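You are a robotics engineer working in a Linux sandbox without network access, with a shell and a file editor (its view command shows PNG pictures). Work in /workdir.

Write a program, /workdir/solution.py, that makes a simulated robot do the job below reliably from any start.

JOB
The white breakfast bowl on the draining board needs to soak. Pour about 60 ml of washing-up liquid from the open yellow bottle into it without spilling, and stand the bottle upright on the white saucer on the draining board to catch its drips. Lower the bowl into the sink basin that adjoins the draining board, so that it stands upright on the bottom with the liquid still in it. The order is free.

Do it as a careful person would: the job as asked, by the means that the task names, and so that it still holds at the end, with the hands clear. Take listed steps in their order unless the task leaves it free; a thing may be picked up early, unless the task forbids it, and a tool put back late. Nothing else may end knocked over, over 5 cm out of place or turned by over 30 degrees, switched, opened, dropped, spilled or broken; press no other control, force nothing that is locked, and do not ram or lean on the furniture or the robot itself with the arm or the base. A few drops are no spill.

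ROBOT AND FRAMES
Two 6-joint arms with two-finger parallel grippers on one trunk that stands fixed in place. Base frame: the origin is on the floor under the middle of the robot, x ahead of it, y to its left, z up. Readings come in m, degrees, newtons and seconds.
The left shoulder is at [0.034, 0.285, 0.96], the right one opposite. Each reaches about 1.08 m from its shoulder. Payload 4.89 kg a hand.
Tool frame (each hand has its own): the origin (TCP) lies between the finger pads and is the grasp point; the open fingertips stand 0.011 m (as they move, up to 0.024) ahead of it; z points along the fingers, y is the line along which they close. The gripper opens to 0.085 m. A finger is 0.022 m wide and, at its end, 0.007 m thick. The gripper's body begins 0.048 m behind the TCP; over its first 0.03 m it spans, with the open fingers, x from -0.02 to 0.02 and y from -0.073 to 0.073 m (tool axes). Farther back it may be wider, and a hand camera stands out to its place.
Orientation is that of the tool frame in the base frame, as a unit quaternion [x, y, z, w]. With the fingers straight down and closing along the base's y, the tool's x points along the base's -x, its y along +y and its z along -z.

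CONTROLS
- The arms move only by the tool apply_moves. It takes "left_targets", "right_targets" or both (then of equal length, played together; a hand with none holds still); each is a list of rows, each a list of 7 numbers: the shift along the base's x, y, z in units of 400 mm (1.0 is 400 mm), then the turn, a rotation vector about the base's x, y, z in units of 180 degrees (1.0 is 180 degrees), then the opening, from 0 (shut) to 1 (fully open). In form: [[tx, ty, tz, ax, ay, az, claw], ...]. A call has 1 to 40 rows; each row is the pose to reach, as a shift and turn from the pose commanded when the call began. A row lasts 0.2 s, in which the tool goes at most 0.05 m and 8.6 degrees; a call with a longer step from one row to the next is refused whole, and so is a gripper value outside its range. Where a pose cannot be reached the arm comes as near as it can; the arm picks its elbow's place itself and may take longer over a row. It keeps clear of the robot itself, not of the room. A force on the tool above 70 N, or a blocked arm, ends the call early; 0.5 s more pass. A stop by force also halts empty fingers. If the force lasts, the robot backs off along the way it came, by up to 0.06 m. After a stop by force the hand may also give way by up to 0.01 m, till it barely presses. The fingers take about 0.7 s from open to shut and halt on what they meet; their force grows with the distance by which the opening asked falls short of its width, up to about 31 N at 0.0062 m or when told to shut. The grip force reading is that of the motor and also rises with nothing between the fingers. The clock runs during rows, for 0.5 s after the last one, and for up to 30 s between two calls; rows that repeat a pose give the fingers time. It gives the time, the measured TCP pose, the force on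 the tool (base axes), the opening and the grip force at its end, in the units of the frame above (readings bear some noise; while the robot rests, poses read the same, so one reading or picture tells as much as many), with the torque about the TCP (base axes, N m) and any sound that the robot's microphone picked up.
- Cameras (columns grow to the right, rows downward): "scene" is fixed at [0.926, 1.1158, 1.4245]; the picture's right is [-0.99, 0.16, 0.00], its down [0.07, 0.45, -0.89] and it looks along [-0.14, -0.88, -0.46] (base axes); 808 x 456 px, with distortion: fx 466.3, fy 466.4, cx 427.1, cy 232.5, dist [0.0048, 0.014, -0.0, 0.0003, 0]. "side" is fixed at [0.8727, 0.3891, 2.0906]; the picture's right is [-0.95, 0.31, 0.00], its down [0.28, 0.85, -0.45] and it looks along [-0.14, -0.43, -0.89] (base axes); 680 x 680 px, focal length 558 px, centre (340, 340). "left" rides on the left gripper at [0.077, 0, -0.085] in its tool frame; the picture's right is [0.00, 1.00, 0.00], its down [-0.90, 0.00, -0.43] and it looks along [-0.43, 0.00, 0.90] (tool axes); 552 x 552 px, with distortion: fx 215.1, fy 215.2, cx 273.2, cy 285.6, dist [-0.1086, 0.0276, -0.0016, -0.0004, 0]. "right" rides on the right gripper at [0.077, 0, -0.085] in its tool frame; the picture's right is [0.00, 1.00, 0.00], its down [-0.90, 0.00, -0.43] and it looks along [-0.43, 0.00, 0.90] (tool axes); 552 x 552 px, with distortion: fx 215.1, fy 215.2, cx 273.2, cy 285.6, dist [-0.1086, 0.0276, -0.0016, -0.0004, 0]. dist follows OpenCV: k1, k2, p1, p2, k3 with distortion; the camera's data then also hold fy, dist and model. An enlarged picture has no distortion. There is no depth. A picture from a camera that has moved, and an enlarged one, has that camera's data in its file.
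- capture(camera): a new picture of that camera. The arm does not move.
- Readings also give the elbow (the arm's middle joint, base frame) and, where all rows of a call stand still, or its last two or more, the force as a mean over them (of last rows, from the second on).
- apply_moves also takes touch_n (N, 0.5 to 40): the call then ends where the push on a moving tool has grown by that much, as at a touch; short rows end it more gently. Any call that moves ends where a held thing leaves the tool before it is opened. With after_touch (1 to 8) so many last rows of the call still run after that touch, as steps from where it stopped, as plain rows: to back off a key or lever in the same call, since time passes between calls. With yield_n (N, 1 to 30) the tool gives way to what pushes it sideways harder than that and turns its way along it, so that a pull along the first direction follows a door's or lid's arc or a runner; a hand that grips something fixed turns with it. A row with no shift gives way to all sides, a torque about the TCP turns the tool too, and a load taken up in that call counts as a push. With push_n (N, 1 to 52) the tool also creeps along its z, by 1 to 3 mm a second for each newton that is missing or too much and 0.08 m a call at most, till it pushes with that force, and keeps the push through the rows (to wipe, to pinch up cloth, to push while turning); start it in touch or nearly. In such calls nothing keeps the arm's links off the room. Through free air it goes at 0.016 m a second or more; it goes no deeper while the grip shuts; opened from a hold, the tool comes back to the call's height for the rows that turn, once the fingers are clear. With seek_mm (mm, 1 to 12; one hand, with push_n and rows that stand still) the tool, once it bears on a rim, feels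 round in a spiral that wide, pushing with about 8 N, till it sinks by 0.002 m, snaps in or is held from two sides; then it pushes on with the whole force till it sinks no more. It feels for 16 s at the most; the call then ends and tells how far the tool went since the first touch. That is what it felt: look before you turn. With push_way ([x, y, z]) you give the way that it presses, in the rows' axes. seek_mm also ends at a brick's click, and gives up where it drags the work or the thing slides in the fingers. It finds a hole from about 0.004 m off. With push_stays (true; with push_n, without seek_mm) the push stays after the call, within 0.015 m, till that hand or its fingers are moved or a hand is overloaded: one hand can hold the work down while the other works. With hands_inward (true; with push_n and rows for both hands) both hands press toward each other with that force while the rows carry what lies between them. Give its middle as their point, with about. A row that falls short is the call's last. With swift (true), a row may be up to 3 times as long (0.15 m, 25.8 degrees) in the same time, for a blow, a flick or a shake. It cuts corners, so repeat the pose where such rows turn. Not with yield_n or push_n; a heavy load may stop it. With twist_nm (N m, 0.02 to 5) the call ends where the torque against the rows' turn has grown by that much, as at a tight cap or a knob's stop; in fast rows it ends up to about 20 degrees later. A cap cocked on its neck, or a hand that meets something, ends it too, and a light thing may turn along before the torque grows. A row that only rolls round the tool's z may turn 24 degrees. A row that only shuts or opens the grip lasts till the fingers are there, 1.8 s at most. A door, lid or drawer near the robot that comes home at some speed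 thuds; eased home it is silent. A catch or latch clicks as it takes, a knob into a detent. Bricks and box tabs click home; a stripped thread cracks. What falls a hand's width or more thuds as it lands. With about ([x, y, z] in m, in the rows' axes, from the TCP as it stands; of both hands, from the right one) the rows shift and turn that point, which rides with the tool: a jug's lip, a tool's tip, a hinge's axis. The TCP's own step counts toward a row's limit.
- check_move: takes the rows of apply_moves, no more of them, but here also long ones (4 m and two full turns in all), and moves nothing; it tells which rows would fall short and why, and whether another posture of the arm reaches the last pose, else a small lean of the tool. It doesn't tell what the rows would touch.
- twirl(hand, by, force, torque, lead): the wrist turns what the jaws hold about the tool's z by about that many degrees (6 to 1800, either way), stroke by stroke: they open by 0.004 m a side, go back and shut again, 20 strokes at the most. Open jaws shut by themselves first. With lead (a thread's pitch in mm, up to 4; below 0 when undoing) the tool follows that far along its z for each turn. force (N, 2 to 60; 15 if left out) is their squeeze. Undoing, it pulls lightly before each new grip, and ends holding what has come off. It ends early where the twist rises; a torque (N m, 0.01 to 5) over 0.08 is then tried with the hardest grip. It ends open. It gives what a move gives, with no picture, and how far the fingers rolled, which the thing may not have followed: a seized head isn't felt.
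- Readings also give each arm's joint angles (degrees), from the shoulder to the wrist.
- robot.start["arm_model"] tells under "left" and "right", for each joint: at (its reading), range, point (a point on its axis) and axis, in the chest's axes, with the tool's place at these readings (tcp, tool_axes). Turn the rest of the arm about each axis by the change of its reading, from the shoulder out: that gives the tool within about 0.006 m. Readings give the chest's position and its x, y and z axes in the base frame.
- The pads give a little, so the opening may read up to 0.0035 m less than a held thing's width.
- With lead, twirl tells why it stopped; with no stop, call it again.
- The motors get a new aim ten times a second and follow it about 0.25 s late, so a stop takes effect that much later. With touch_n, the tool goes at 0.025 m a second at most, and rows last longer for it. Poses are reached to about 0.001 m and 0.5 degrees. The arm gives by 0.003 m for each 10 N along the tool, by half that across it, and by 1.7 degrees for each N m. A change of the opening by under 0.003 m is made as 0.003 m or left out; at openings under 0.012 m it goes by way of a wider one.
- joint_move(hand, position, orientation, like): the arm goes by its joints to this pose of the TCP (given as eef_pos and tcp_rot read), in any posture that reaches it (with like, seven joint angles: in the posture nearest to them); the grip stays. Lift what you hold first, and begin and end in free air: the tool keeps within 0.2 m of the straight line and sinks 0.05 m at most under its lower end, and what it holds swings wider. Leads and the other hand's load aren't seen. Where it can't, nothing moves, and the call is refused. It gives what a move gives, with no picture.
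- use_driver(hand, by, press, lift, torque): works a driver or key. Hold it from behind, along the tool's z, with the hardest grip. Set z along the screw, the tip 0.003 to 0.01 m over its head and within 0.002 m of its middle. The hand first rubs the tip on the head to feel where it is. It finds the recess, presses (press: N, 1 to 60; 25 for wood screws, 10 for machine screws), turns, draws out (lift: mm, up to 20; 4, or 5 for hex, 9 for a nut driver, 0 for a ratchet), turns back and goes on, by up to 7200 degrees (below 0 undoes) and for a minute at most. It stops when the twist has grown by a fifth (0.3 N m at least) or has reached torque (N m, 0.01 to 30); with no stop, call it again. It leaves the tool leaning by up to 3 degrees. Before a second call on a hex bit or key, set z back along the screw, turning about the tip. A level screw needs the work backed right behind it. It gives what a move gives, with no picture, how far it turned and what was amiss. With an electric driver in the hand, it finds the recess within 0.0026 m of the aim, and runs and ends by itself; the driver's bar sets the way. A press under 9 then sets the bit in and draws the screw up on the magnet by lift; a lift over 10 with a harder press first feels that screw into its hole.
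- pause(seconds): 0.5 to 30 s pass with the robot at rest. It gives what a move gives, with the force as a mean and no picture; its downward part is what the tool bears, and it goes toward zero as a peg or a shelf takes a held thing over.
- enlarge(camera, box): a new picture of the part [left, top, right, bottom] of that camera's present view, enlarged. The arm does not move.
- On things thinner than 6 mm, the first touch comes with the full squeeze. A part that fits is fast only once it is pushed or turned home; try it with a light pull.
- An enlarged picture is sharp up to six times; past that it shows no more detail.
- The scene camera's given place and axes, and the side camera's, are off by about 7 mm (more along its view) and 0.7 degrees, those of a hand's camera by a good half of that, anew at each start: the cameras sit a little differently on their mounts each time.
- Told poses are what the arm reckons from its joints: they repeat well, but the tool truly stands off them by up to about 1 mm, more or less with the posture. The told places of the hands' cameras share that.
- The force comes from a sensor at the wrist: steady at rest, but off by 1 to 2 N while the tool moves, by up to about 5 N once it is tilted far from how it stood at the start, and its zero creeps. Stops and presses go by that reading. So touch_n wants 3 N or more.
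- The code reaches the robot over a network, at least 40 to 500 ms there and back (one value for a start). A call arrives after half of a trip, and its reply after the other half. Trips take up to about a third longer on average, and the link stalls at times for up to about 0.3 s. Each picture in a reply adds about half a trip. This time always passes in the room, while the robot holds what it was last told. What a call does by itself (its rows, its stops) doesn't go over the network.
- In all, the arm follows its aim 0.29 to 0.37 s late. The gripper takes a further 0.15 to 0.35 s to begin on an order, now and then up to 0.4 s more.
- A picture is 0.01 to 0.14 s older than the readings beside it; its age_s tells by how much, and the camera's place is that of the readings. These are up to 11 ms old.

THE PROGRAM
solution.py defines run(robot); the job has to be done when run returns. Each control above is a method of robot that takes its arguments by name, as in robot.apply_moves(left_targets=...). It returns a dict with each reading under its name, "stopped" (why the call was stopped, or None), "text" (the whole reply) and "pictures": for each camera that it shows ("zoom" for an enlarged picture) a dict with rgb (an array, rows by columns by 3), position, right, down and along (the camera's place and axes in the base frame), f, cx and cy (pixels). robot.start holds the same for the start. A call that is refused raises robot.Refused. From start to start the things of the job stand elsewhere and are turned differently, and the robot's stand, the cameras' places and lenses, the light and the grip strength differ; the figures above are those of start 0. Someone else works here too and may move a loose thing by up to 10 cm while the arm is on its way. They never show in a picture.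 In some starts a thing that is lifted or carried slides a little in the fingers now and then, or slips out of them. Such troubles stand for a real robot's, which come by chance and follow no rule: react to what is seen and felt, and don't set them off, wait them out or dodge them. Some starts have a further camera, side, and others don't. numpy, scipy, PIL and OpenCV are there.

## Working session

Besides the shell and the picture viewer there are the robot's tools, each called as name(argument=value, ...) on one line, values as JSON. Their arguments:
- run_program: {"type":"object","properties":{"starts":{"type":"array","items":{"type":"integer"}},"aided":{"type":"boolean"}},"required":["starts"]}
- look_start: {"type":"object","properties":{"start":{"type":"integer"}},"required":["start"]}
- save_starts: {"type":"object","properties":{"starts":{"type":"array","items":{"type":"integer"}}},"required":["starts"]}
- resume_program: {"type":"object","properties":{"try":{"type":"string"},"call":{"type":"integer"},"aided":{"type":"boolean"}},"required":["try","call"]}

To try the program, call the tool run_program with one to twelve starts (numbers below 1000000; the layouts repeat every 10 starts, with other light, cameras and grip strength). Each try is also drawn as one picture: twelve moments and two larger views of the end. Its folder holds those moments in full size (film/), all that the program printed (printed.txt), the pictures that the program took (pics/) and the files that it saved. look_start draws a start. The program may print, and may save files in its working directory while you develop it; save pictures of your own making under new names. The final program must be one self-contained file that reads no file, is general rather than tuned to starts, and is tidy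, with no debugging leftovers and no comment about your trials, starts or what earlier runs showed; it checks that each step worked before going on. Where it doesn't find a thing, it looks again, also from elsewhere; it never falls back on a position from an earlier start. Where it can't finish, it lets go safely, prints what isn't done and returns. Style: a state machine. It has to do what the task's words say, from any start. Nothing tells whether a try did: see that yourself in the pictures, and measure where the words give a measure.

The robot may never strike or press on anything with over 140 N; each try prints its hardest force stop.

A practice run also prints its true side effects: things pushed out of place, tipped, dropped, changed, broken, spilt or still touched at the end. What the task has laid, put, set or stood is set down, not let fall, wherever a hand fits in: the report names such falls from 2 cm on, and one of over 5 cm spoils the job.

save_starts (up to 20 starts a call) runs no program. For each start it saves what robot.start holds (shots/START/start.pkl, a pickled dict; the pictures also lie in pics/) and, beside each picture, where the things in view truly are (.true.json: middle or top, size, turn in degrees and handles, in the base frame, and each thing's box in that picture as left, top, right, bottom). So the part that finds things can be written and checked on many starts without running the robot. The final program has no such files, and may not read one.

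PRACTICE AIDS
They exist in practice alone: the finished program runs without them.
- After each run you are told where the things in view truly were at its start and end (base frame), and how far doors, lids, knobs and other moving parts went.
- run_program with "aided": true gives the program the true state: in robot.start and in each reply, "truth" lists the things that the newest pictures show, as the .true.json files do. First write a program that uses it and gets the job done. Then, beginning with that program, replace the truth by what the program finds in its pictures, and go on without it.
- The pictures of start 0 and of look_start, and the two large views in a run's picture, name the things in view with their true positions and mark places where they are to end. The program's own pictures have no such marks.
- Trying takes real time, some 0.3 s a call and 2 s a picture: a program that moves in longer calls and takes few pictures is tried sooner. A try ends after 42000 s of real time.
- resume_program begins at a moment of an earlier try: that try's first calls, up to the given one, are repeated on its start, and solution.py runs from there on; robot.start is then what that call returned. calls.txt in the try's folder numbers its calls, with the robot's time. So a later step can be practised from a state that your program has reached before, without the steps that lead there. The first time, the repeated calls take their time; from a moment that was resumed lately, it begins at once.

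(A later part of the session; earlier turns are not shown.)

View /workdir/view/g1.png

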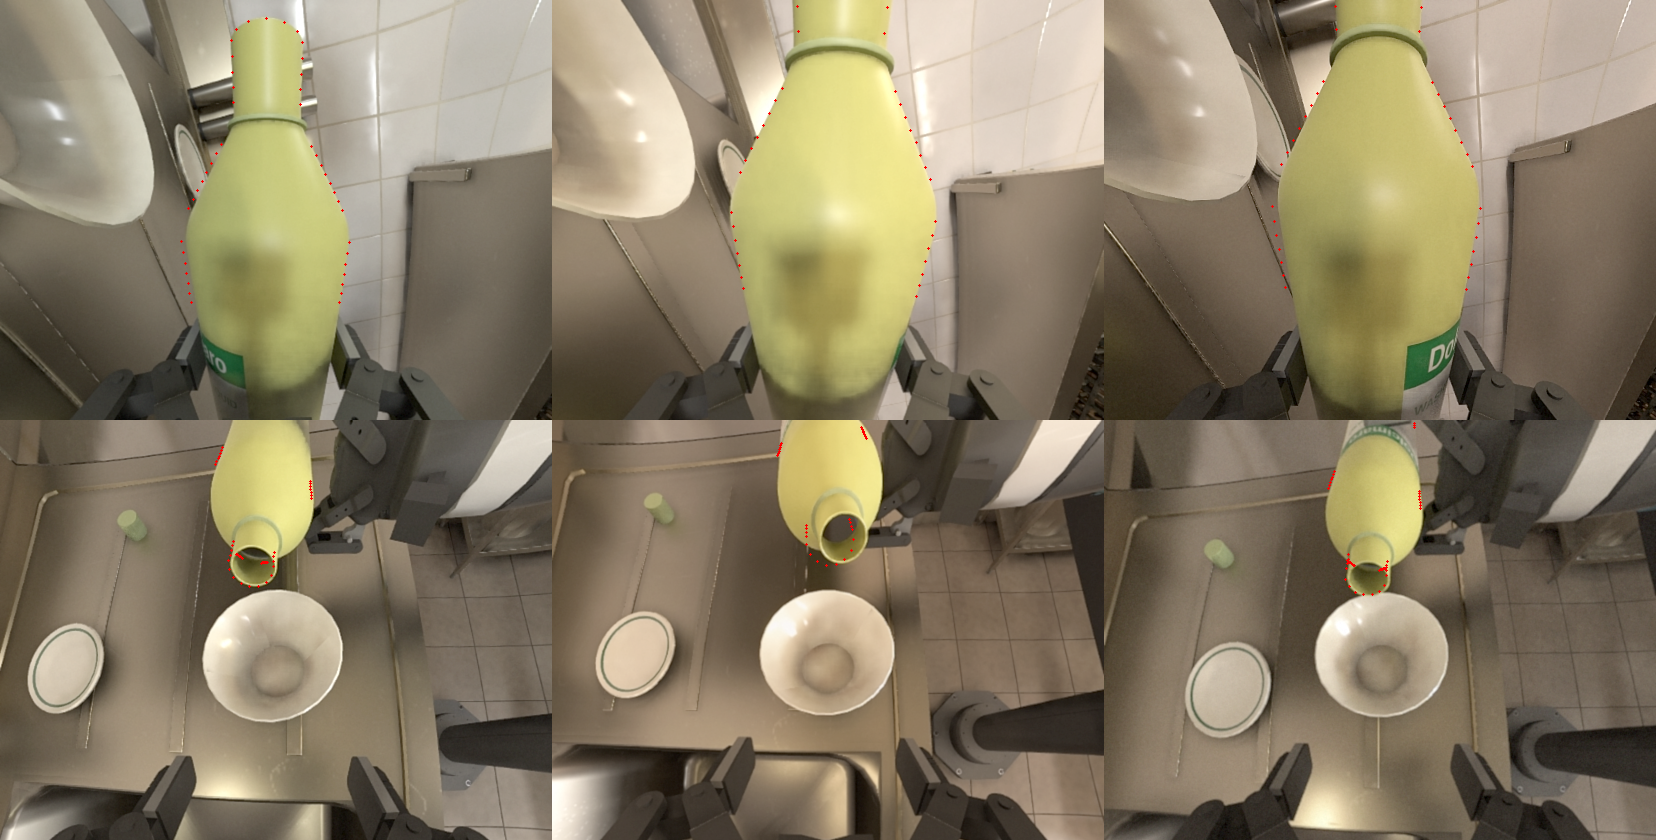

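```bash
cd /workdir; ls; wc -l src/*.py; cat dev/build.sh; cat dev/wrap.py; cat dev/dry.py
```

```text
dev
pics
runs
shots
solution.py
src
start0
view
   31 src/00_head.py
   95 src/10_geometry.py
  168 src/20_views.py
  182 src/30_things.py
   50 src/40_liquid.py
   38 src/45_plan.py
  150 src/50_arms.py
  357 src/60_job.py
 1071 total
#!/bin/bash
# dev/build.sh [override.py] : solution.py with the logging wrapper;  dev/build.sh final : the plain program
cd /workdir
if [ "$1" = final ]; then cat src/*.py > solution.py; else
{ cat src/*.py; echo; echo "_DEV=r'''"; [ -n "$1" ] && cat "$1"; echo "'''"; cat dev/wrap.py; } > solution.py; fi
python3 -m py_compile solution.py && wc -l solution.py; rm -rf __pycache__


# ======================= development wrapper
import time, pickle as _pk, functools as _ft, zlib as _zl
np.set_printoptions(precision=4, suppress=True, linewidth=220)
class _Proxy:
    def __init__(s,r): s.r=r; s.start=r.start; s.Refused=r.Refused; s.log=[]; s.truth={}; s.state=''; s.t=0; s.T0=time.time(); s.see(r.start); s.last=r.start
    def see(s,r):
        for t in r.get('truth') or []: s.truth[t['name']]=t
    def __getattr__(s,n):
        f=getattr(s.r,n)
        def g(**kw):
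            t=time.time(); r=f(**kw); dt=time.time()-t; s.see(r); t0=s.t; s.t=r.get('time_s',s.t); s.dt=dt
            if 'time_s' in r: s.last=r
            s.log.append((s.state,n,kw,r,dt))
            if dt>8+4*(s.t-t0) and s.state!="pour": print('   slow call',len(s.log),n,'%.0f s real'%dt,'t',s.t)
            if r.get('stopped') and 'as much as was asked' not in r['stopped']: print('   stopped',len(s.log),r['stopped'][:110])
            extra=[l for l in r['text'].split('\n') if any(w in l for w in('sound','heard','reach','micro')) and n!='check_move']
            if extra: print('   note',len(s.log),extra)
            return r
        return g
_N={'bottle':('washing-up liquid bottle',0.149),'bowl':('breakfast bowl',0.032),'saucer':('saucer',0.008),'basin':('right sink bowl',0)}
_P=None
def _err(name,pose):
    t=_P.truth.get(_N[name][0])
    if t is None: return 'at %s tilt %.1f'%(pose.p,angle_between(pose.axis,UP))
    return 'err %s tilt %.1f/%s'%(((pose.carry(_N[name][1]*UP)-np.array(t.get('centre',t.get('top'))))*1e3).round(1),angle_between(pose.axis,UP),t.get('tilt'))
_fit0=fit_outline; _last=[None]
def fit_outline(*a,**k):
    _last[0]=_fit0(*a,**k); return _last[0]
def _sup(): return 'sup %.2f vis %.2f'%(_last[0].support,_last[0].visible)
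def _wrap_thing(n):
    f=getattr(Thing,n)
    def g(self,*a,**k):
        try: f(self,*a,**k)
        except Setback:
            print('   ',n,self.name,'FAILED',_sup(),_err(self.name,_last[0].pose),'old',_err(self.name,self.pose) if self.pose else None); raise
        if _P.state !='pour': print('   ',n,self.name,_err(self.name,self.pose),_sup() if n!='find' else '')
    setattr(Thing,n,g)
_wrap_thing('find'); _wrap_thing('confirm')
_cbh=Job.see_bottle_hold
def _check_bottle_hold(self,*a):
    try: return _cbh(self,*a)
    finally: print('    hold',_err('bottle',self.bottle.pose),_sup(),'hold',self.right.hold.p,self.right.hold.axis,'open',self.right.opening)
Job.see_bottle_hold=_check_bottle_hold
_cwh=Job.check_bowl_hold
def _check_bowl_hold(self,*a):
    try: return _cwh(self,*a)
    finally: print('    bowl hold nominal',_err('bowl',self.bowl.pose),'fit',_err('bowl',_last[0].pose),_sup(),'open',self.left.opening)
Job.check_bowl_hold=_check_bowl_hold
exec(_DEV)
def _wrap_state(n):
    f=getattr(Job,n)
    @_ft.wraps(f)
    def g(self):
        global _J
        _J=self; _P.state=n; print('==',n,'call',len(_P.log),'t',_P.t,'real %.0f'%(time.time()-_P.T0),'amount %.1f'%self.amount,'brink +%.2f'%(self.brink-self.brimming) if n=='pour' else '',flush=True); return f(self)
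    setattr(Job,n,g)
for _n in 'prepare survey take_bottle aim_bottle pour end_pouring stand_bottle take_bowl carry_bowl lower_bowl inspect recover secure_bottle give_up'.split():
    if hasattr(Job,_n): _wrap_state(_n)
_run=run
def run(robot):
    global _P
    _P=_Proxy(robot)
    import sys,io,re
    out,sys.stdout=sys.stdout,open('dev.txt','w',buffering=1)
    try: _run(_P)
    except Exception as e:
        import traceback; traceback.print_exc(file=sys.stdout); print('crash: %r'%e)
    finally:
        sys.stdout.close(); sys.stdout=out; _pk.dump(_P.log,open('log.pkl','wb'))
        T=open('dev.txt').read().split('\n')
        for l in [l for l in T if re.match(r'[a-z_]+: |NOT|   (note|stopped)',l) and not l.startswith('done')][:6]: print(l[:110])
        print('real %.0f'%(time.time()-_P.T0),'t',_P.t,'amount %.1f'%_J.amount)
DIP_DEPTH=2.0; LEARNING=0.0; BRINK_RANGE=(-7.0,10.0); _cnt=[0]; _pour=Job.pour
def _dry(self):
    _cnt[0]+=1
    if _cnt[0]<=5: _pour(self); return self.pour
    globals()['WANTED']=0
    return self.end_pouring
_dry.__name__='pour'
Job.pour=_dry
```

```bash
cd /workdir; cat src/00_head.py src/10_geometry.py src/20_views.py
```

```text
"""Pour washing-up liquid into the bowl, stand the bottle on the saucer and lower the bowl into the basin."""

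import itertools
from dataclasses import dataclass, replace
from typing import Callable

import cv2
import numpy as np
from scipy.ndimage import map_coordinates
from scipy.optimize import least_squares
from scipy.spatial.transform import Rotation

# The robot (m, s); the gripper's parts and its camera are given in the tool frame.
LEFT_BASE, RIGHT_BASE = np.array([0.06, 0.42, 0.96]), np.array([0.06, -0.42, 0.96])
ROW_TIME, ROW_SHIFT, MOST_ROWS = 0.2, 0.4, 40
OPEN = 0.085
CAMERA_PLACE, CAMERA_TILT = np.array([0.077, 0.0, -0.085]), 25.4
LINK_HOLES = np.array([[0.0176, side * y, z] for side in (-1, 1) for y, z in ((0.0305, -0.0573), (0.0247, -0.0641))])

# The make of the things (m).
COUNTER_HEIGHT = 0.88
BASIN_DEPTH, DRAIN_RADIUS = 0.32, 0.023
BASIN_TOP, BASIN_FLOOR = [(-0.2485, -0.297), (0.24, 0.302)], [(-0.237, -0.302), (0.251, 0.294)]  # corners, from the drain
BOTTLE_RADIUS, BOTTLE_HEIGHT, NECK_RADIUS = 0.039, 0.298, 0.0135
SHOULDER_HEIGHTS = (0.231, 0.272)
BOWL_RADIUS, BOWL_HEIGHT, BOWL_SLOPE = 0.0678, 0.064, 0.594
FLOOR_RADIUS, FLOOR_HEIGHT = 0.032, 0.0083  # the bowl's inner floor
FILM_DEPTH, GAUGE_DEPTH = 0.0025, 0.0145
SAUCER_RADIUS, SAUCER_HEIGHT, SAUCER_FLOOR = 0.068, 0.016, 0.008


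# ---------------------------------------------------------------- geometry

UP = np.array([0.0, 0.0, 1.0])


def unit(v):
    v = np.asarray(v, float)
    return v / np.linalg.norm(v, axis=-1, keepdims=True)


def level(v):
    """The horizontal part of v, as a unit vector."""
    return unit([v[0], v[1], 0.0])


def heading(degrees):
    return np.array([np.cos(np.radians(degrees)), np.sin(np.radians(degrees)), 0.0])


def turn(axis, degrees):
    return Rotation.from_rotvec(unit(axis) * np.radians(degrees)).as_matrix()


def angle_between(a, b):
    return float(np.degrees(np.arccos(np.clip(unit(a) @ unit(b), -1, 1))))


def axes_from(z, x):
    """Rotation matrix with the given z axis, its x axis as near to x as can be."""
    z = unit(z)
    x = unit(np.asarray(x, float) - z * np.dot(x, z))
    return np.column_stack([x, np.cross(z, x), z])


@dataclass
class Pose:
    p: np.ndarray
    R: np.ndarray

    def __matmul__(self, other):
        return Pose(self.p + self.R @ other.p, self.R @ other.R)

    def inverse(self):
        return Pose(-self.R.T @ self.p, self.R.T)

    def carry(self, points):
        return np.asarray(points, float) @ self.R.T + self.p

    def shifted(self, by):
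        return Pose(self.p + np.asarray(by, float), self.R)

    def nudged(self, d):
        """Shifted by d[:3] and turned by the rotation vector d[3:], both in its own axes."""
        return self @ Pose(np.asarray(d[:3]), Rotation.from_rotvec(d[3:6]).as_matrix())

    def toward(self, other, share):
        spin = Rotation.from_matrix(other.R @ self.R.T).as_rotvec()
        return Pose(self.p + share * (other.p - self.p), Rotation.from_rotvec(share * spin).as_matrix() @ self.R)

    def gap(self, other):
        """Distance (m) and angle (degrees) to another pose."""
        spin = Rotation.from_matrix(other.R @ self.R.T).magnitude()
        return float(np.linalg.norm(other.p - self.p)), float(np.degrees(spin))

    @property
    def axis(self):
        return self.R[:, 2]


def lean(pose):
    """Degrees by which a thing's axis is off the vertical."""
    return angle_between(pose.axis, UP)


def apart(a, b):
    """The horizontal distance between two points."""
    return float(np.hypot(a[0] - b[0], a[1] - b[1]))


def eased(share):
    """From 0 to 1 with a soft start and stop."""
    return share ** 2 * (3 - 2 * share)


def standing_at(point):
    return Pose(np.asarray(point, float), np.eye(3))


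def ring(radius, height=0.0, count=72):
    """Points on a level circle round the origin, and their outward directions."""
    a = np.linspace(0, 2 * np.pi, count, endpoint=False)
    outward = np.column_stack([np.cos(a), np.sin(a), np.zeros(count)])
    return outward * np.reshape(radius, (-1, 1)) + height * UP, outward


# ---------------------------------------------------------------- pictures

class View:
    """A picture together with the place and lens of its camera."""

    def __init__(self, picture, tool=None, mount=None, opening=OPEN):
        self.rgb = np.asarray(picture["rgb"], np.float32)
        self.focal = np.array([picture["f"], picture.get("fy", picture["f"])], float)
        self.centre = np.array([picture["cx"], picture["cy"]], float) - 0.5
        self.lens = np.array(picture.get("dist", np.zeros(5)), float)
        self.eye = Pose(np.array(picture["position"], float),
                        np.column_stack([picture["right"], picture["down"], picture["along"]]).astype(float))
        self.tool, self.opening = tool, opening
        if mount is not None:
            self.eye = tool @ mount @ tool.inverse() @ self.eye
        self._maps = {}

    def project(self, points):
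        local = (np.asarray(points, float) - self.eye.p) @ self.eye.R
        depth = local[..., 2]
        x, y = (np.clip(local[..., i] / np.maximum(depth, 1e-3), -4, 4) for i in (0, 1))
        k1, k2, p1, p2, k3 = self.lens
        r2 = x * x + y * y
        gain = 1 + r2 * (k1 + r2 * (k2 + r2 * k3))
        pixels = np.stack([x * gain + 2 * p1 * x * y + p2 * (r2 + 2 * x * x),
                           y * gain + p1 * (r2 + 2 * y * y) + 2 * p2 * x * y], -1) * self.focal + self.centre
        return np.where(depth[..., None] > 1e-3, pixels, -1e3)

    def shows(self, points):
        """Which points lie inside the picture and not behind the camera's own gripper."""
        points = np.asarray(points, float)
        pixels = self.project(points)
        seen = np.all((pixels > 2) & (pixels < np.array(self.rgb.shape[1::-1]) - 3), -1)
        if self.tool is not None:
            into_tool = self.tool.inverse()
            eye, local = into_tool.carry(self.eye.p), into_tool.carry(points)
            gap, stretch = self.opening / 2, 0.013 * np.sqrt(max(0.0, 1 - self.opening / OPEN))
            for height in (0.019, 0.0, -0.012):
                share = (eye[0] - height) / np.maximum(eye[0] - local[..., 0], 1e-6)
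                hit = eye + share[..., None] * (local - eye)
                across, ahead = np.abs(hit[..., 1]) - gap, hit[..., 2] - stretch
                finger = (across > -0.0035) & (across < 0.0155 - 0.8 * ahead) & (ahead < 0.015)
                link = (across > -0.0125) & (across < 0.05) & (ahead < -0.028)
                seen &= ~((finger | link | (ahead < -0.045)) & (share < 1))
        return seen

    def pixel_size(self, point):
        """Metres to a pixel at that point."""
        return float(np.linalg.norm(point - self.eye.p) / self.focal[0])

    def map(self, feature):
        if feature not in self._maps:
            self._maps[feature] = feature(cv2.GaussianBlur(self.rgb, (0, 0), 0.7) + 6).astype(np.float32)
        return self._maps[feature]

    def sample(self, feature, pixels):
        image = self.map(feature)
        flat = np.asarray(pixels).reshape(-1, 2)
        return map_coordinates(image, flat[:, ::-1].T, order=1, mode="nearest").reshape(pixels.shape[:-1])

    def at(self, feature, points):
        return self.sample(feature, self.project(points))


def brightness(rgb):
    return np.log(rgb.mean(-1))


def darkness(rgb):
    return -brightness(rgb)


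def whiteness(rgb):
    return np.log(rgb.min(-1))


def yellowness(rgb):
    red, green, blue = np.moveaxis(np.log(rgb), -1, 0)
    return green - blue - 2.0 * np.maximum(red - green, -0.05)


def blueness(rgb):
    return np.log(rgb[..., 2] / rgb[..., 0])


def redness(rgb):
    return rgb[..., 0]


def dark_spots(rgb):
    shade = brightness(rgb)
    return cv2.GaussianBlur(shade, (0, 0), 6) - cv2.GaussianBlur(shade, (0, 0), 2.5)


def softened(residuals):
    """Residuals whose squares grow only slowly for outliers."""
    return np.sign(residuals) * np.sqrt(np.log1p(residuals * residuals))


def trace_edges(view, feature, points, outward, reach, least):
    """Near each outline point, the place where the feature falls most steeply on the way out.

    Gives the pixels found, the picture's normals there, and which of them are clear edges."""
    pixels = view.project(points)
    sideways = unit(np.cross(points - view.eye.p, outward))
    tangent = unit(view.project(points + 1e-4 * sideways) - pixels + 1e-12)
    normal = tangent[:, ::-1] * [1, -1]
    normal *= np.sign(np.sum((view.project(points + 1e-4 * outward) - pixels) * normal, 1))[:, None]
    half = max(2.5, reach / view.pixel_size(points.mean(0)))
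    steps = np.arange(-half - 1.5, half + 1.51, 0.5)
    profile = sum(view.sample(feature, (pixels + along * tangent)[:, None] + steps[:, None] * normal[:, None])
                  for along in (-1, 0, 1)) / 3
    fall = profile[:, :-4] - profile[:, 4:]
    best = 1 + np.argmax(fall[:, 1:-1] * (1 - 0.4 * (steps[3:-3] / half) ** 2), 1)
    before, peak, after = (fall[np.arange(len(best)), best + k] for k in (-1, 0, 1))
    fine = np.clip(0.25 * (before - after) / np.minimum(before - 2 * peak + after, -1e-6), -0.5, 0.5)
    found = pixels + (steps[best + 2] + fine)[:, None] * normal
    return found, normal, (peak > least) & view.shows(points)


def pad_outline():
    """The edges of the light side faces of the open pads, in the tool frame."""
    points, outward = [], []
    for side in (-1, 1):
        for z in np.linspace(-0.023, 0.004, 10):
            points += [[0.011, side * 0.0441, z], [0.011, side * 0.0496, z]]
            outward += [[0, -side, 0], [0, side, 0]]
        for y in (0.0457, 0.0468, 0.048):
            points.append([0.011, side * y, -0.0266])
            outward.append([0, 0, -1])
    return np.array(points), np.array(outward, float)


def calibrate_mount(picture, tool):
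    """How a hand camera truly sits, from where the open gripper's pads and link holes show in its picture.

    Gives the correction in the tool frame, or None where the fingers are not recognised."""
    view = View(picture)
    told = view.eye = tool.inverse() @ view.eye
    pads, outward = pad_outline()
    steps = np.arange(-0.016, 0.0161, 0.001)
    shifts = np.stack(np.meshgrid(steps, steps, steps), -1).reshape(-1, 1, 3)
    score = np.clip(view.at(dark_spots, LINK_HOLES - shifts) / 0.12, -1, 1).mean(1)
    shifts = shifts[np.argsort(-score)[:1500]]
    stripes = view.at(brightness, pads - 0.0015 * outward - shifts) - view.at(brightness, pads + 0.0015 * outward - shifts)
    score = np.sort(score)[::-1][:1500] + np.clip(stripes / 0.3, -1, 1).mean(1)
    if score.max() < 1.1:
        return None
    leeway = np.array([0.0025, 0.0025, 0.005, 0.004, 0.004, 0.004])
    change = np.concatenate([shifts[score.argmax(), 0] @ told.R, np.zeros(3)]) / leeway
    window = np.stack(np.meshgrid(np.arange(-7, 8), np.arange(-7, 8)), -1).reshape(-1, 2)
    for _ in range(2):
        view.eye = told.nudged(change * leeway)
        around = view.project(LINK_HOLES)[:, None] + window
        weight = view.sample(dark_spots, around)
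        weight = np.maximum(weight - 0.5 * weight.max(1, keepdims=True), 1e-9)
        holes = np.sum(around * weight[..., None], 1) / weight.sum(1, keepdims=True)
        found, normal, clear = trace_edges(view, brightness, pads, outward, 0.0015, 0.08)

        def misses(scaled):
            view.eye = told.nudged(scaled * leeway)
            edges = np.sum((view.project(pads) - found) * normal, 1)[clear]
            return np.concatenate([softened(np.r_[(view.project(LINK_HOLES) - holes).ravel(), edges] / 0.7), scaled])

        change = least_squares(misses, change, diff_step=1e-4).x
    return told.nudged(change * leeway) @ told.inverse()
```

```bash
cd /workdir; cat src/30_things.py
```

```text
# ---------------------------------------------------------------- things
# Each thing has a frame of its own: the origin in the middle of its foot, z up along its axis.

def flank(eye, low, high, count):
    """Outline points and normals of a round side between two (height, radius) pairs, seen from the eye."""
    slope = (high[1] - low[1]) / (high[0] - low[0])
    cosine = (low[1] + slope * (eye[2] - low[0])) / max(np.hypot(eye[0], eye[1]), 1e-9)
    if abs(cosine) >= 1:
        return np.zeros((2, 0, 3))
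    bearings = np.degrees(np.arctan2(eye[1], eye[0]) + np.array([-1, 1]) * np.arccos(cosine))
    return np.array([[radius * heading(bearing) + height * UP, unit(heading(bearing) - slope * UP)]
                     for bearing in bearings for height, radius in np.linspace(low, high, count)]).swapaxes(0, 1)


def brim(eye, height, radius, slope, facing, count):
    """Outline points and normals of the top (facing 1) or bottom (facing -1) edge of a round side."""
    points, radial = ring(radius, height, count)
    side = radial - slope * UP
    side_faces, end_faces = np.sum(side * (eye - points), 1), facing * (eye[2] - height)
    outward = unit(abs(end_faces) * side + np.abs(side_faces)[:, None] * facing * UP + 1e-12)
    return np.array([points, outward])[:, side_faces * end_faces < 0]


def bottle_outline(eye):
    """The stretch where the label may lie is left out."""
    return np.concatenate([brim(eye, 0.003, BOTTLE_RADIUS - 0.002, 0.0, -1, 20),
                           flank(eye, (0.012, BOTTLE_RADIUS), (0.042, BOTTLE_RADIUS), 5),
                           flank(eye, (0.195, BOTTLE_RADIUS), (0.225, BOTTLE_RADIUS), 7),
                           flank(eye, (0.238, 0.0346), (0.263, 0.0193), 8),
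                           flank(eye, (0.279, NECK_RADIUS), (0.294, NECK_RADIUS), 4),
                           brim(eye, BOTTLE_HEIGHT, NECK_RADIUS, 0.0, 1, 14)], 1)


def bowl_outline(eye):
    return np.concatenate([brim(eye, BOWL_HEIGHT, BOWL_RADIUS, BOWL_SLOPE, 1, 72),
                           flank(eye, (0.022, BOWL_RADIUS - BOWL_SLOPE * (BOWL_HEIGHT - 0.022)),
                                 (0.056, BOWL_RADIUS - BOWL_SLOPE * (BOWL_HEIGHT - 0.056)), 6)], 1)


def saucer_outline(eye):
    return brim(eye, SAUCER_HEIGHT, SAUCER_RADIUS, 1e3, 1, 60)


def basin_outline(eye):
    """The dark walls' upper edge, their lower edge round the light floor, and the drain's dark side."""
    points, outward = [], []
    for corners, height, facing in ((BASIN_TOP, BASIN_DEPTH, 1), (BASIN_FLOOR, 0.0, -1)):
        low, high = np.column_stack([corners, [height, height]])
        for across, side, count in ((0, -1, 9), (0, 1, 9), (1, -1, 4), (1, 1, 9)):
            edge = low + np.linspace(0.1, 0.9, count)[:, None] * (high - low)
            edge[:, across] = (low if side < 0 else high)[across]
            points += list(edge)
            outward += [facing * side * np.eye(3)[across]] * count
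    drain = np.array(ring(DRAIN_RADIUS, 0.0, 24))
    return np.concatenate([[points, outward], drain[:, drain[1] @ level(eye) < 0.5]], 1)


@dataclass(frozen=True)
class Shape:
    outline: Callable  # from the eye's place to outline points and normals, all in the thing's frame
    feature: Callable  # a quality of the pixels that falls on the way out over the outline
    contrast: float  # a plain fall of that quality
    margin: float  # how far the outline may be off while searching, m
    pivot: float  # the height of the point that is best known when the thing leans, m
    leeway: tuple  # the expected error of a rough place (m) and lean (radians)


BOTTLE = Shape(bottle_outline, yellowness, 0.3, 0.014, 0.18, (0.02, 0.02, 0.003, 0.06, 0.06, 0))
BOWL = Shape(bowl_outline, whiteness, 0.4, 0.008, BOWL_HEIGHT, (0.02, 0.02, 0.002, 0.03, 0.03, 0))
SAUCER = Shape(saucer_outline, whiteness, 0.4, 0.007, SAUCER_HEIGHT, (0.02, 0.02, 0.0015, 0.03, 0.03, 0))
BASIN = Shape(basin_outline, darkness, 0.5, 0.02, BASIN_DEPTH, (0.03, 0.03, 0.004, 0, 0, 0.03))


@dataclass
class Fit:
    pose: Pose
    support: float  # the share of the visible outline that lies on edges
    visible: float  # the share of the outline that the best view shows

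    @property
    def sound(self):
        return self.support > 0.5 and self.visible > 0.35


def fit_outline(shape, views, guess, leeway=None, reach=None):
    """Move a thing's pose from its guess till the outline that it casts lies on the pictures' edges."""
    leeway = np.array(shape.leeway if leeway is None else leeway, float)
    pivot = standing_at(shape.pivot * UP)

    def moved(scaled):
        return (guess @ pivot).nudged(scaled * leeway) @ pivot.inverse()

    def misses(scaled):
        trial = moved(scaled)
        return np.concatenate([np.sum((view.project(trial.carry(points)) - found) * normal, 1) / slack
                               for view, points, found, normal, slack in edges])

    change = np.zeros(6)
    for span in (reach or shape.margin) * np.array([1.2, 0.7, 0.35, 0.15]):
        pose, edges, shown = moved(change), [], []
        for view in views:
            points, outward = shape.outline(pose.inverse().carry(view.eye.p))
            found, normal, clear = trace_edges(view, shape.feature, pose.carry(points), outward @ pose.R.T,
                                               max(span, 0.002), 0.2 * shape.contrast)
            slack = max(0.6, max(0.2 * span, 0.0004) / view.pixel_size(pose.carry(pivot.p)))
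            edges.append((view, points[clear], found[clear], normal[clear], slack))
            shown.append(view.shows(pose.carry(points)))
        change = least_squares(lambda scaled: np.concatenate([softened(misses(scaled)), scaled]),
                               change, max_nfev=12, xtol=1e-3, ftol=1e-3, diff_step=1e-4).x
    support = np.sum(np.abs(misses(change)) < 2.5) / max(1, sum(np.sum(seen) for seen in shown))
    return Fit(moved(change), float(support), max(float(np.mean(seen)) for seen in shown))


def likeness(shape, views, pose, shifts):
    """For each shift of the pose, how well the pictures show the thing's outline at about that place."""
    score = 0.0
    for view in views:
        points, outward = shape.outline(pose.inverse().carry(view.eye.p))
        points, step = pose.carry(points) + shifts[:, None], shape.margin * outward @ pose.R.T
        fall = view.at(shape.feature, points - step) - view.at(shape.feature, points + step)
        score += np.sum(np.clip(fall / shape.contrast, -0.5, 1) * view.shows(points), 1) / max(1, len(step))
    return score


def likely_places(shape, views, middle, half):
    """The places within half (x, y) of the middle where the pictures best show the thing, upright."""
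    steps = np.arange(-3.5, 4) * shape.margin
    cell = np.stack(np.meshgrid(steps, steps, [0.0]), -1).reshape(-1, 3)
    counts = np.ceil(np.asarray(half) / (4 * shape.margin)).astype(int)
    centres = [middle + np.append((index - (counts - 1) / 2) * 8 * shape.margin, 0.0) for index in np.ndindex(*counts)]
    places = np.concatenate([centre + cell for centre in centres])
    scores = np.concatenate([likeness(shape, views, standing_at(centre), cell) for centre in centres])
    for _ in range(4):
        best = places[scores.argmax()]
        yield best
        scores[np.linalg.norm(places - best, axis=1) < 4 * shape.margin] = -np.inf


def likely_held_bottle(views, tool):
    """The pose in which the pictures best show a bottle that has slid and swung between the pads."""
    slides = np.stack(np.meshgrid([-0.008, 0.0, 0.008], [0.0], np.arange(-0.09, 0.04, 0.005)), -1).reshape(-1, 3)
    choices = []
    for pitch in range(-36, 37, 2):
        axes = tool.R @ turn([0, 1, 0], pitch) @ axes_from([1, 0, 0], [0, 0, 1])
        pose, shifts = Pose(tool.p - GRIP_HEIGHT * axes[:, 2], axes), slides @ axes.T
        scores = likeness(replace(BOTTLE, margin=0.005), views, pose, shifts)
        choices.append((scores.max(), pose.shifted(shifts[scores.argmax()])))
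    return max(choices, key=lambda choice: choice[0])[1]


def locate(shape, views, middle, half):
    """The pose of a standing thing in that area, or None."""
    fits = [fit_outline(shape, views, standing_at(place)) for place in likely_places(shape, views, middle, half)]
    fits = [fit for fit in fits if fit.sound and fit.support > 0.6 and lean(fit.pose) < 10]
    return max(fits, key=lambda fit: fit.support * min(fit.visible, 0.8)) if fits else None


class Setback(Exception):
    """A step did not work out."""


@dataclass
class Thing:
    name: str
    shape: Shape
    pose: Pose = None

    def find(self, views, area):
        fit = locate(self.shape, views, *area)
        if fit is None:
            raise Setback(f"the {self.name} is not to be seen")
        self.pose = fit.pose

    def confirm(self, views):
        """Refine the pose from new pictures, in which the thing must still be where it was."""
        fit = fit_outline(self.shape, views, self.pose)
        middle = self.shape.pivot * UP
        if not fit.sound or np.linalg.norm(fit.pose.carry(middle) - self.pose.carry(middle)) > 0.016:
            raise Setback(f"the {self.name} is not where it was")
        self.pose = fit.pose
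```

```bash
cd /workdir; cat src/40_liquid.py src/45_plan.py src/50_arms.py
```

```text
# ---------------------------------------------------------------- liquid

def bowl_volume(depth):
    """Millilitres in the bowl at that depth (m)."""
    top = FLOOR_RADIUS + BOWL_SLOPE * depth
    return 1e6 * np.pi * depth * (FLOOR_RADIUS ** 2 + FLOOR_RADIUS * top + top ** 2) / 3


def liquid_in_bowl(view, bowl):
    """Millilitres in the bowl, from the width of the blue pool between its sloping walls."""
    floor = bowl.carry(FLOOR_HEIGHT * UP)
    dry = np.median(view.at(blueness, bowl.carry(ring(BOWL_RADIUS - 0.007, BOWL_HEIGHT - 0.007)[0])))
    disc = np.concatenate([ring(FLOOR_RADIUS * np.sqrt(share), 0.0, 24)[0] for share in np.arange(0.03, 0.8, 0.06)])
    wet = np.mean(view.at(blueness, floor + disc) > dry + 0.2)
    if wet < 0.8:
        return wet * bowl_volume(FILM_DEPTH)
    spokes, radii = ring(1.0, 0.0, 48)[0], np.arange(0.02, 0.063, 0.00025)
    red = view.at(redness, floor + GAUGE_DEPTH * UP + radii[:, None, None] * spokes)
    shore = radii[3:-3][np.argmax(red[6:] + red[5:-1] - red[1:-5] - red[:-6], 0), None] * spokes[:, :2]
    circle = np.array([0.0, 0.0, np.median(np.linalg.norm(shore, axis=1))])
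    for slack in (0.002, 0.0005):
        circle = least_squares(lambda c: softened((np.linalg.norm(shore - c[:2], axis=1) - c[2]) / slack),
                               circle, x_scale=0.001, max_nfev=10).x
    over_floor = view.eye.p[2] - floor[2]
    over_gauge = over_floor - GAUGE_DEPTH
    depth = (circle[2] * over_floor - FLOOR_RADIUS * over_gauge) / (circle[2] + BOWL_SLOPE * over_gauge)
    return bowl_volume(max(depth, FILM_DEPTH))


def brimming_tilt(weight):
    """The tilt (degrees) at which the liquid would reach the lip, were all the bottle's weight (N) liquid."""
    across, height = np.meshgrid(np.arange(-0.04, 0.04, 0.001), np.arange(0.0005, BOTTLE_HEIGHT, 0.001))
    radius = np.interp(height, SHOULDER_HEIGHTS, (BOTTLE_RADIUS - 0.001, NECK_RADIUS - 0.001))
    millilitres = 2 * np.sqrt(np.maximum(radius ** 2 - across ** 2, 0))
    tilts = np.radians(np.arange(92, 30, -2))
    below_lip = [millilitres[(height - BOTTLE_HEIGHT) * np.cos(tilt) + (across + NECK_RADIUS) * np.sin(tilt) < 0].sum()
                 for tilt in tilts]
    return float(np.degrees(np.interp(weight / 0.00981, below_lip, tilts)))


def measure_bowl(arm, bowl, view):
    """Millilitres in the standing bowl, from an enlargement of the arm's present view."""
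    bowl.confirm([view])
    pixels = view.project(bowl.pose.carry(ring(BOWL_RADIUS + 0.01, BOWL_HEIGHT)[0]))
    middle, half = (pixels.min(0) + pixels.max(0)) / 2, np.ptp(pixels, axis=0).max() / 2
    view = arm.zoom(np.clip(np.r_[middle - half, middle + half], 0, len(view.rgb)).astype(int).tolist())
    bowl.confirm([view])
    return liquid_in_bowl(view, bowl.pose)


# ---------------------------------------------------------------- the plan (m, degrees, ml)

WANTED, ENOUGH, TOLERANCE = 60.0, 56.5, 12.0
LARGEST_DOSE = 15.0
DOSE_RATE = 7.5  # ml that a dip gives for each degree past the brink, the tilt at which the liquid begins to run
BRINK_RATE = 43.0  # ml poured that move the brink on by one degree
BRINK_RANGE = (1.0, 10.0)  # where the brink may lie, in degrees past the brimming tilt
LEARNING = 0.6  # the share of a dip's miss that corrects the brink
DIP_DEPTH = 12.0
DIP_RISE = np.r_[eased(np.arange(1, 7) / 6), 1, 1, 1]  # row by row, the share of the way to a dip's peak
DIP_RETURN = np.array([0.35, 0.8, 1, 1, 1])  # and of the way back
MOST_SETBACKS = 10

BOARD_AREA = np.array([0.89, -0.25, COUNTER_HEIGHT]), (0.3, 0.45)  # middle and half size of a search
BASIN_AREA = np.array([0.9, 0.35, COUNTER_HEIGHT - BASIN_DEPTH]), (0.2, 0.25)
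BASIN_LOOKOUT = np.array([0.72, 0.50, 1.26]), np.array([0.86, 0.30, 0.88]), [0, -1, 0]  # camera, target, top
BOARD_LOOKOUT = np.array([0.70, 0.16, 1.34]), np.array([0.85, -0.20, 0.90]), [0, -1, 0.5]
RIGHT_LOOKOUT = Pose(np.array([0.54, -0.40, 1.21]), axes_from(heading(8) - 0.21 * UP, UP))
GAUGE_LOOKOUT, BOTTOM_LOOKOUT = np.array([-0.02, 0.09, 0.22]), np.array([-0.02, 0.10, 0.56])  # from the bowl
SIDESTEPS = np.array([[0.0, 0.0, 0.0], [-0.03, -0.10, 0.02], [-0.02, 0.09, -0.04]])  # for looking again

WRIST_DOWN = Pose(np.array([0.40, -0.62, 1.24]), axes_from(-UP, [-1, 0, 0]))
WRIST_LEVEL = Pose(np.array([0.54, -0.42, 1.23]), axes_from([1, 0, 0], UP))
WRIST_UNDERSLUNG = [-34, -27, 0, 118, 0, -56, 0]  # joint angles that leave the wrist free to roll for pouring
RIGHT_PARKED = RIGHT_LOOKOUT.shifted([-0.02, -0.18, 0.0])

NEAREST_REACH = 0.45  # of the level hand, from its arm's base
GRIP_HEIGHT = 0.155  # over the bottle's foot
CARRY_HEIGHT, BOWL_CARRY_HEIGHT, HAND_HEIGHT = COUNTER_HEIGHT + np.array([0.047, 0.022, 0.115])
BOTTLE_SLIDE, BOWL_SLIDE = (0.006, 0.004, 0.012, 0.05, 0.05, 0), (0.004, 0.004, 0.006, 0.05, 0.05, 0)  # leeway in a grip
RIM_GRIP = Pose(np.array([0.0623, 0.0, 0.057]), axes_from([-0.446, 0, -0.895], [0, 1, 0]))  # in the bowl's frame
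RIM_CLAW = 0.45
BASIN_SPOT, BASIN_SIDE = np.array([-0.09, -0.07, 0.0]), 42  # place and grip side where the forearm clears the basin
BASIN_SLANT = np.array([-0.14, 0.0, 1.0])  # the way in and out leans toward the robot, to stay within reach
TOUCH = 3.0  # N
PASSING = 0.14  # between the middles of a carried and a standing thing


# ---------------------------------------------------------------- arms

class Arm:
    """One arm with its gripper and its camera."""

    def __init__(self, robot, side):
        self.robot, self.side = robot, side
        self.mount = None  # the correction to the camera's told place
        self.load = self.hold = None  # the thing in the hand, and its pose in the tool frame
        self.claw = 1.0
        self.note(robot.start)

    def note(self, reply):
        spin = Rotation.from_quat(reply[f"{self.side}_tcp_rot"])
        self.pose = Pose(np.array(reply[f"{self.side}_eef_pos"], float), spin.as_matrix())
        self.opening = reply[f"{self.side}_opening"]
        if self.load:
            self.load.pose = self.pose @ self.hold
        return reply

    def targets(self, poses):
        rows = [np.r_[(pose.p - self.pose.p) / ROW_SHIFT,
                      Rotation.from_matrix(pose.R @ self.pose.R.T).as_rotvec() / np.pi, self.claw] for pose in poses]
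        return {f"{self.side}_targets": np.array(rows).tolist()}

    def reaches(self, pose):
        return "every row is in reach" in self.robot.check_move(**self.targets([pose]))["text"]

    def play(self, poses, **limits):
        """Go through the poses, one a row."""
        stopped = self.note(self.robot.apply_moves(**self.targets(poses), **limits))["stopped"]
        if stopped:
            raise Setback(stopped)

    def move(self, *way, speed=0.15, spin=28.0, **limits):
        """Follow the poses with a soft start and stop, at a mean speed in m or degrees a second."""
        poses = [self.pose, *way]
        gaps = np.array([a.gap(b) for a, b in zip(poses, way)])
        rows = np.r_[0, np.cumsum(np.max(gaps / [speed, spin], 1) / ROW_TIME + 1e-6)]
        legs = int(np.ceil(rows[-1] / (MOST_ROWS - 3)))
        share = np.r_[np.linspace(0, 1, int(rows[-1] / legs) + 2)[1:], 1, 1]
        for leg in range(legs):
            places = np.interp((leg + eased(share)) * rows[-1] / legs, rows, np.arange(len(poses)))
            starts = np.minimum(places.astype(int), len(way) - 1)
            self.play([poses[i].toward(poses[i + 1], place - i) for i, place in zip(starts, places)], **limits)
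        distance, angle = self.pose.gap(way[-1])
        if distance > 0.01 or angle > 4:
            raise Setback(f"the {self.side} hand does not get where it should")

    def swing(self, pose, posture):
        """Go to the pose by the joints, in the posture nearest to the given joint angles."""
        self.note(self.robot.joint_move(hand=self.side, position=pose.p.tolist(), like=posture,
                                        orientation=Rotation.from_matrix(pose.R).as_quat().tolist()))

    def tool_for(self, load_pose):
        return load_pose @ self.hold.inverse()

    def carry(self, *way, speed=0.1, spin=22.0, **limits):
        """Move the held thing through these poses."""
        self.move(*map(self.tool_for, way), speed=speed, spin=spin, **limits)

    def touch_down(self, height):
        """Lower the held thing till it bears on something, which is expected at that height."""
        drops = np.arange(0.003, max(self.load.pose.p[2] - height, 0) + 0.015, 0.003)
        rows = [self.pose.shifted(-drop * UP) for drop in drops[:MOST_ROWS]]
        if not self.note(self.robot.apply_moves(**self.targets(rows), touch_n=TOUCH))["stopped"]:
            raise Setback(f"the {self.load.name} comes down on nothing")

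    def grip(self, claw):
        self.claw = claw
        self.play([self.pose] * 3)

    def take(self, thing, hold):
        self.load, self.hold = thing, hold
        thing.pose = self.pose @ hold

    def let_go(self, claw):
        self.load = self.hold = None
        self.grip(claw)

    def rest(self, seconds):
        """Wait; gives the mean downward force on the tool."""
        return -self.note(self.robot.pause(seconds=seconds))[f"{self.side}_mean force"][2]

    def look(self):
        picture = self.robot.capture(camera=self.side)["pictures"][self.side]
        if self.mount is None and self.opening > OPEN - 0.001:
            self.mount = calibrate_mount(picture, self.pose)
        return View(picture, self.pose, self.mount, self.opening)

    def zoom(self, box):
        picture = self.robot.enlarge(camera=self.side, box=box)["pictures"]["zoom"]
        return View(picture, self.pose, self.mount, self.opening)

    def look_from(self, place, target, top):
        """Take a picture of the target from that place, with its upper edge toward top."""
        axes = axes_from(target - place, top) @ turn([0, 1, 0], CAMERA_TILT - 12)
        self.move(Pose(place - axes @ CAMERA_PLACE, axes))
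        return self.look()


def route(start, goal, obstacle, clearance):
    """Poses on the straight way from start to goal, pushed aside where that passes too near the obstacle."""
    way = [start.toward(goal, share) for share in np.linspace(0, 1, 100)]
    offsets = [(pose.p - obstacle) * [1, 1, 0] for pose in way]
    return [pose.shifted(unit(offset) * max(0.0, clearance - np.linalg.norm(offset)))
            for pose, offset in zip(way, offsets)] + [goal]


def upright(place, height, ahead):
    """A thing standing over that place with its foot at that height and its x axis toward ahead."""
    return Pose(np.array([place[0], place[1], height]), axes_from(UP, ahead))


def bottle_grip(bottle):
    """The tool pose round the bottle's body. The fingers point up by 2 degrees at most, to keep the wrist high."""
    point = bottle.carry(GRIP_HEIGHT * UP)
    ahead = level(point - RIGHT_BASE)
    axes = axes_from(ahead + (np.radians(2) - max(0.0, bottle.axis @ ahead)) * UP, bottle.axis)
    return Pose(point - 0.005 * axes[:, 2], axes)


def bottle_hold(tool, bottle):
    """The bottle's pose in the tool frame, where the pads centre it; its x axis lies along the fingers."""
    seen = tool.inverse() @ bottle
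    axis = unit(seen.axis * [1, 0, 1])
    return Pose(seen.carry(GRIP_HEIGHT * UP) * [1, 0, 1] - GRIP_HEIGHT * axis, axes_from(axis, [0, 0, 1]))


def pitch_in_hand(hold):
    """Degrees by which the held bottle's top leans toward the fingertips."""
    return float(np.degrees(np.arcsin(hold.axis[2])))


def bowl_grip(bowl):
    """The tool pose astride the bowl's wall, on the side that faces the left arm."""
    return Pose(bowl.p, axes_from(bowl.axis, level(LEFT_BASE - bowl.p))) @ RIM_GRIP


def pouring_pose(bowl, tilt):
    """The bottle beside the bowl, tilted about its middle toward it, as low as its foot and the hand allow."""
    axes = turn([-1, 0, 0], tilt)
    rise, reach = axes[2, 2], axes[1, 2]
    rim = bowl.carry(BOWL_HEIGHT * UP)
    over_foot = BOTTLE_HEIGHT * rise + BOTTLE_RADIUS * reach
    height = max(rim[2] + 0.055, CARRY_HEIGHT + over_foot, HAND_HEIGHT + (BOTTLE_HEIGHT - GRIP_HEIGHT) * rise)
    mouth = np.array([rim[0], rim[1] - 0.012 - (BOTTLE_HEIGHT - GRIP_HEIGHT) * (1 - reach), height])
    return Pose(mouth - BOTTLE_HEIGHT * axes[:, 2], axes)
```

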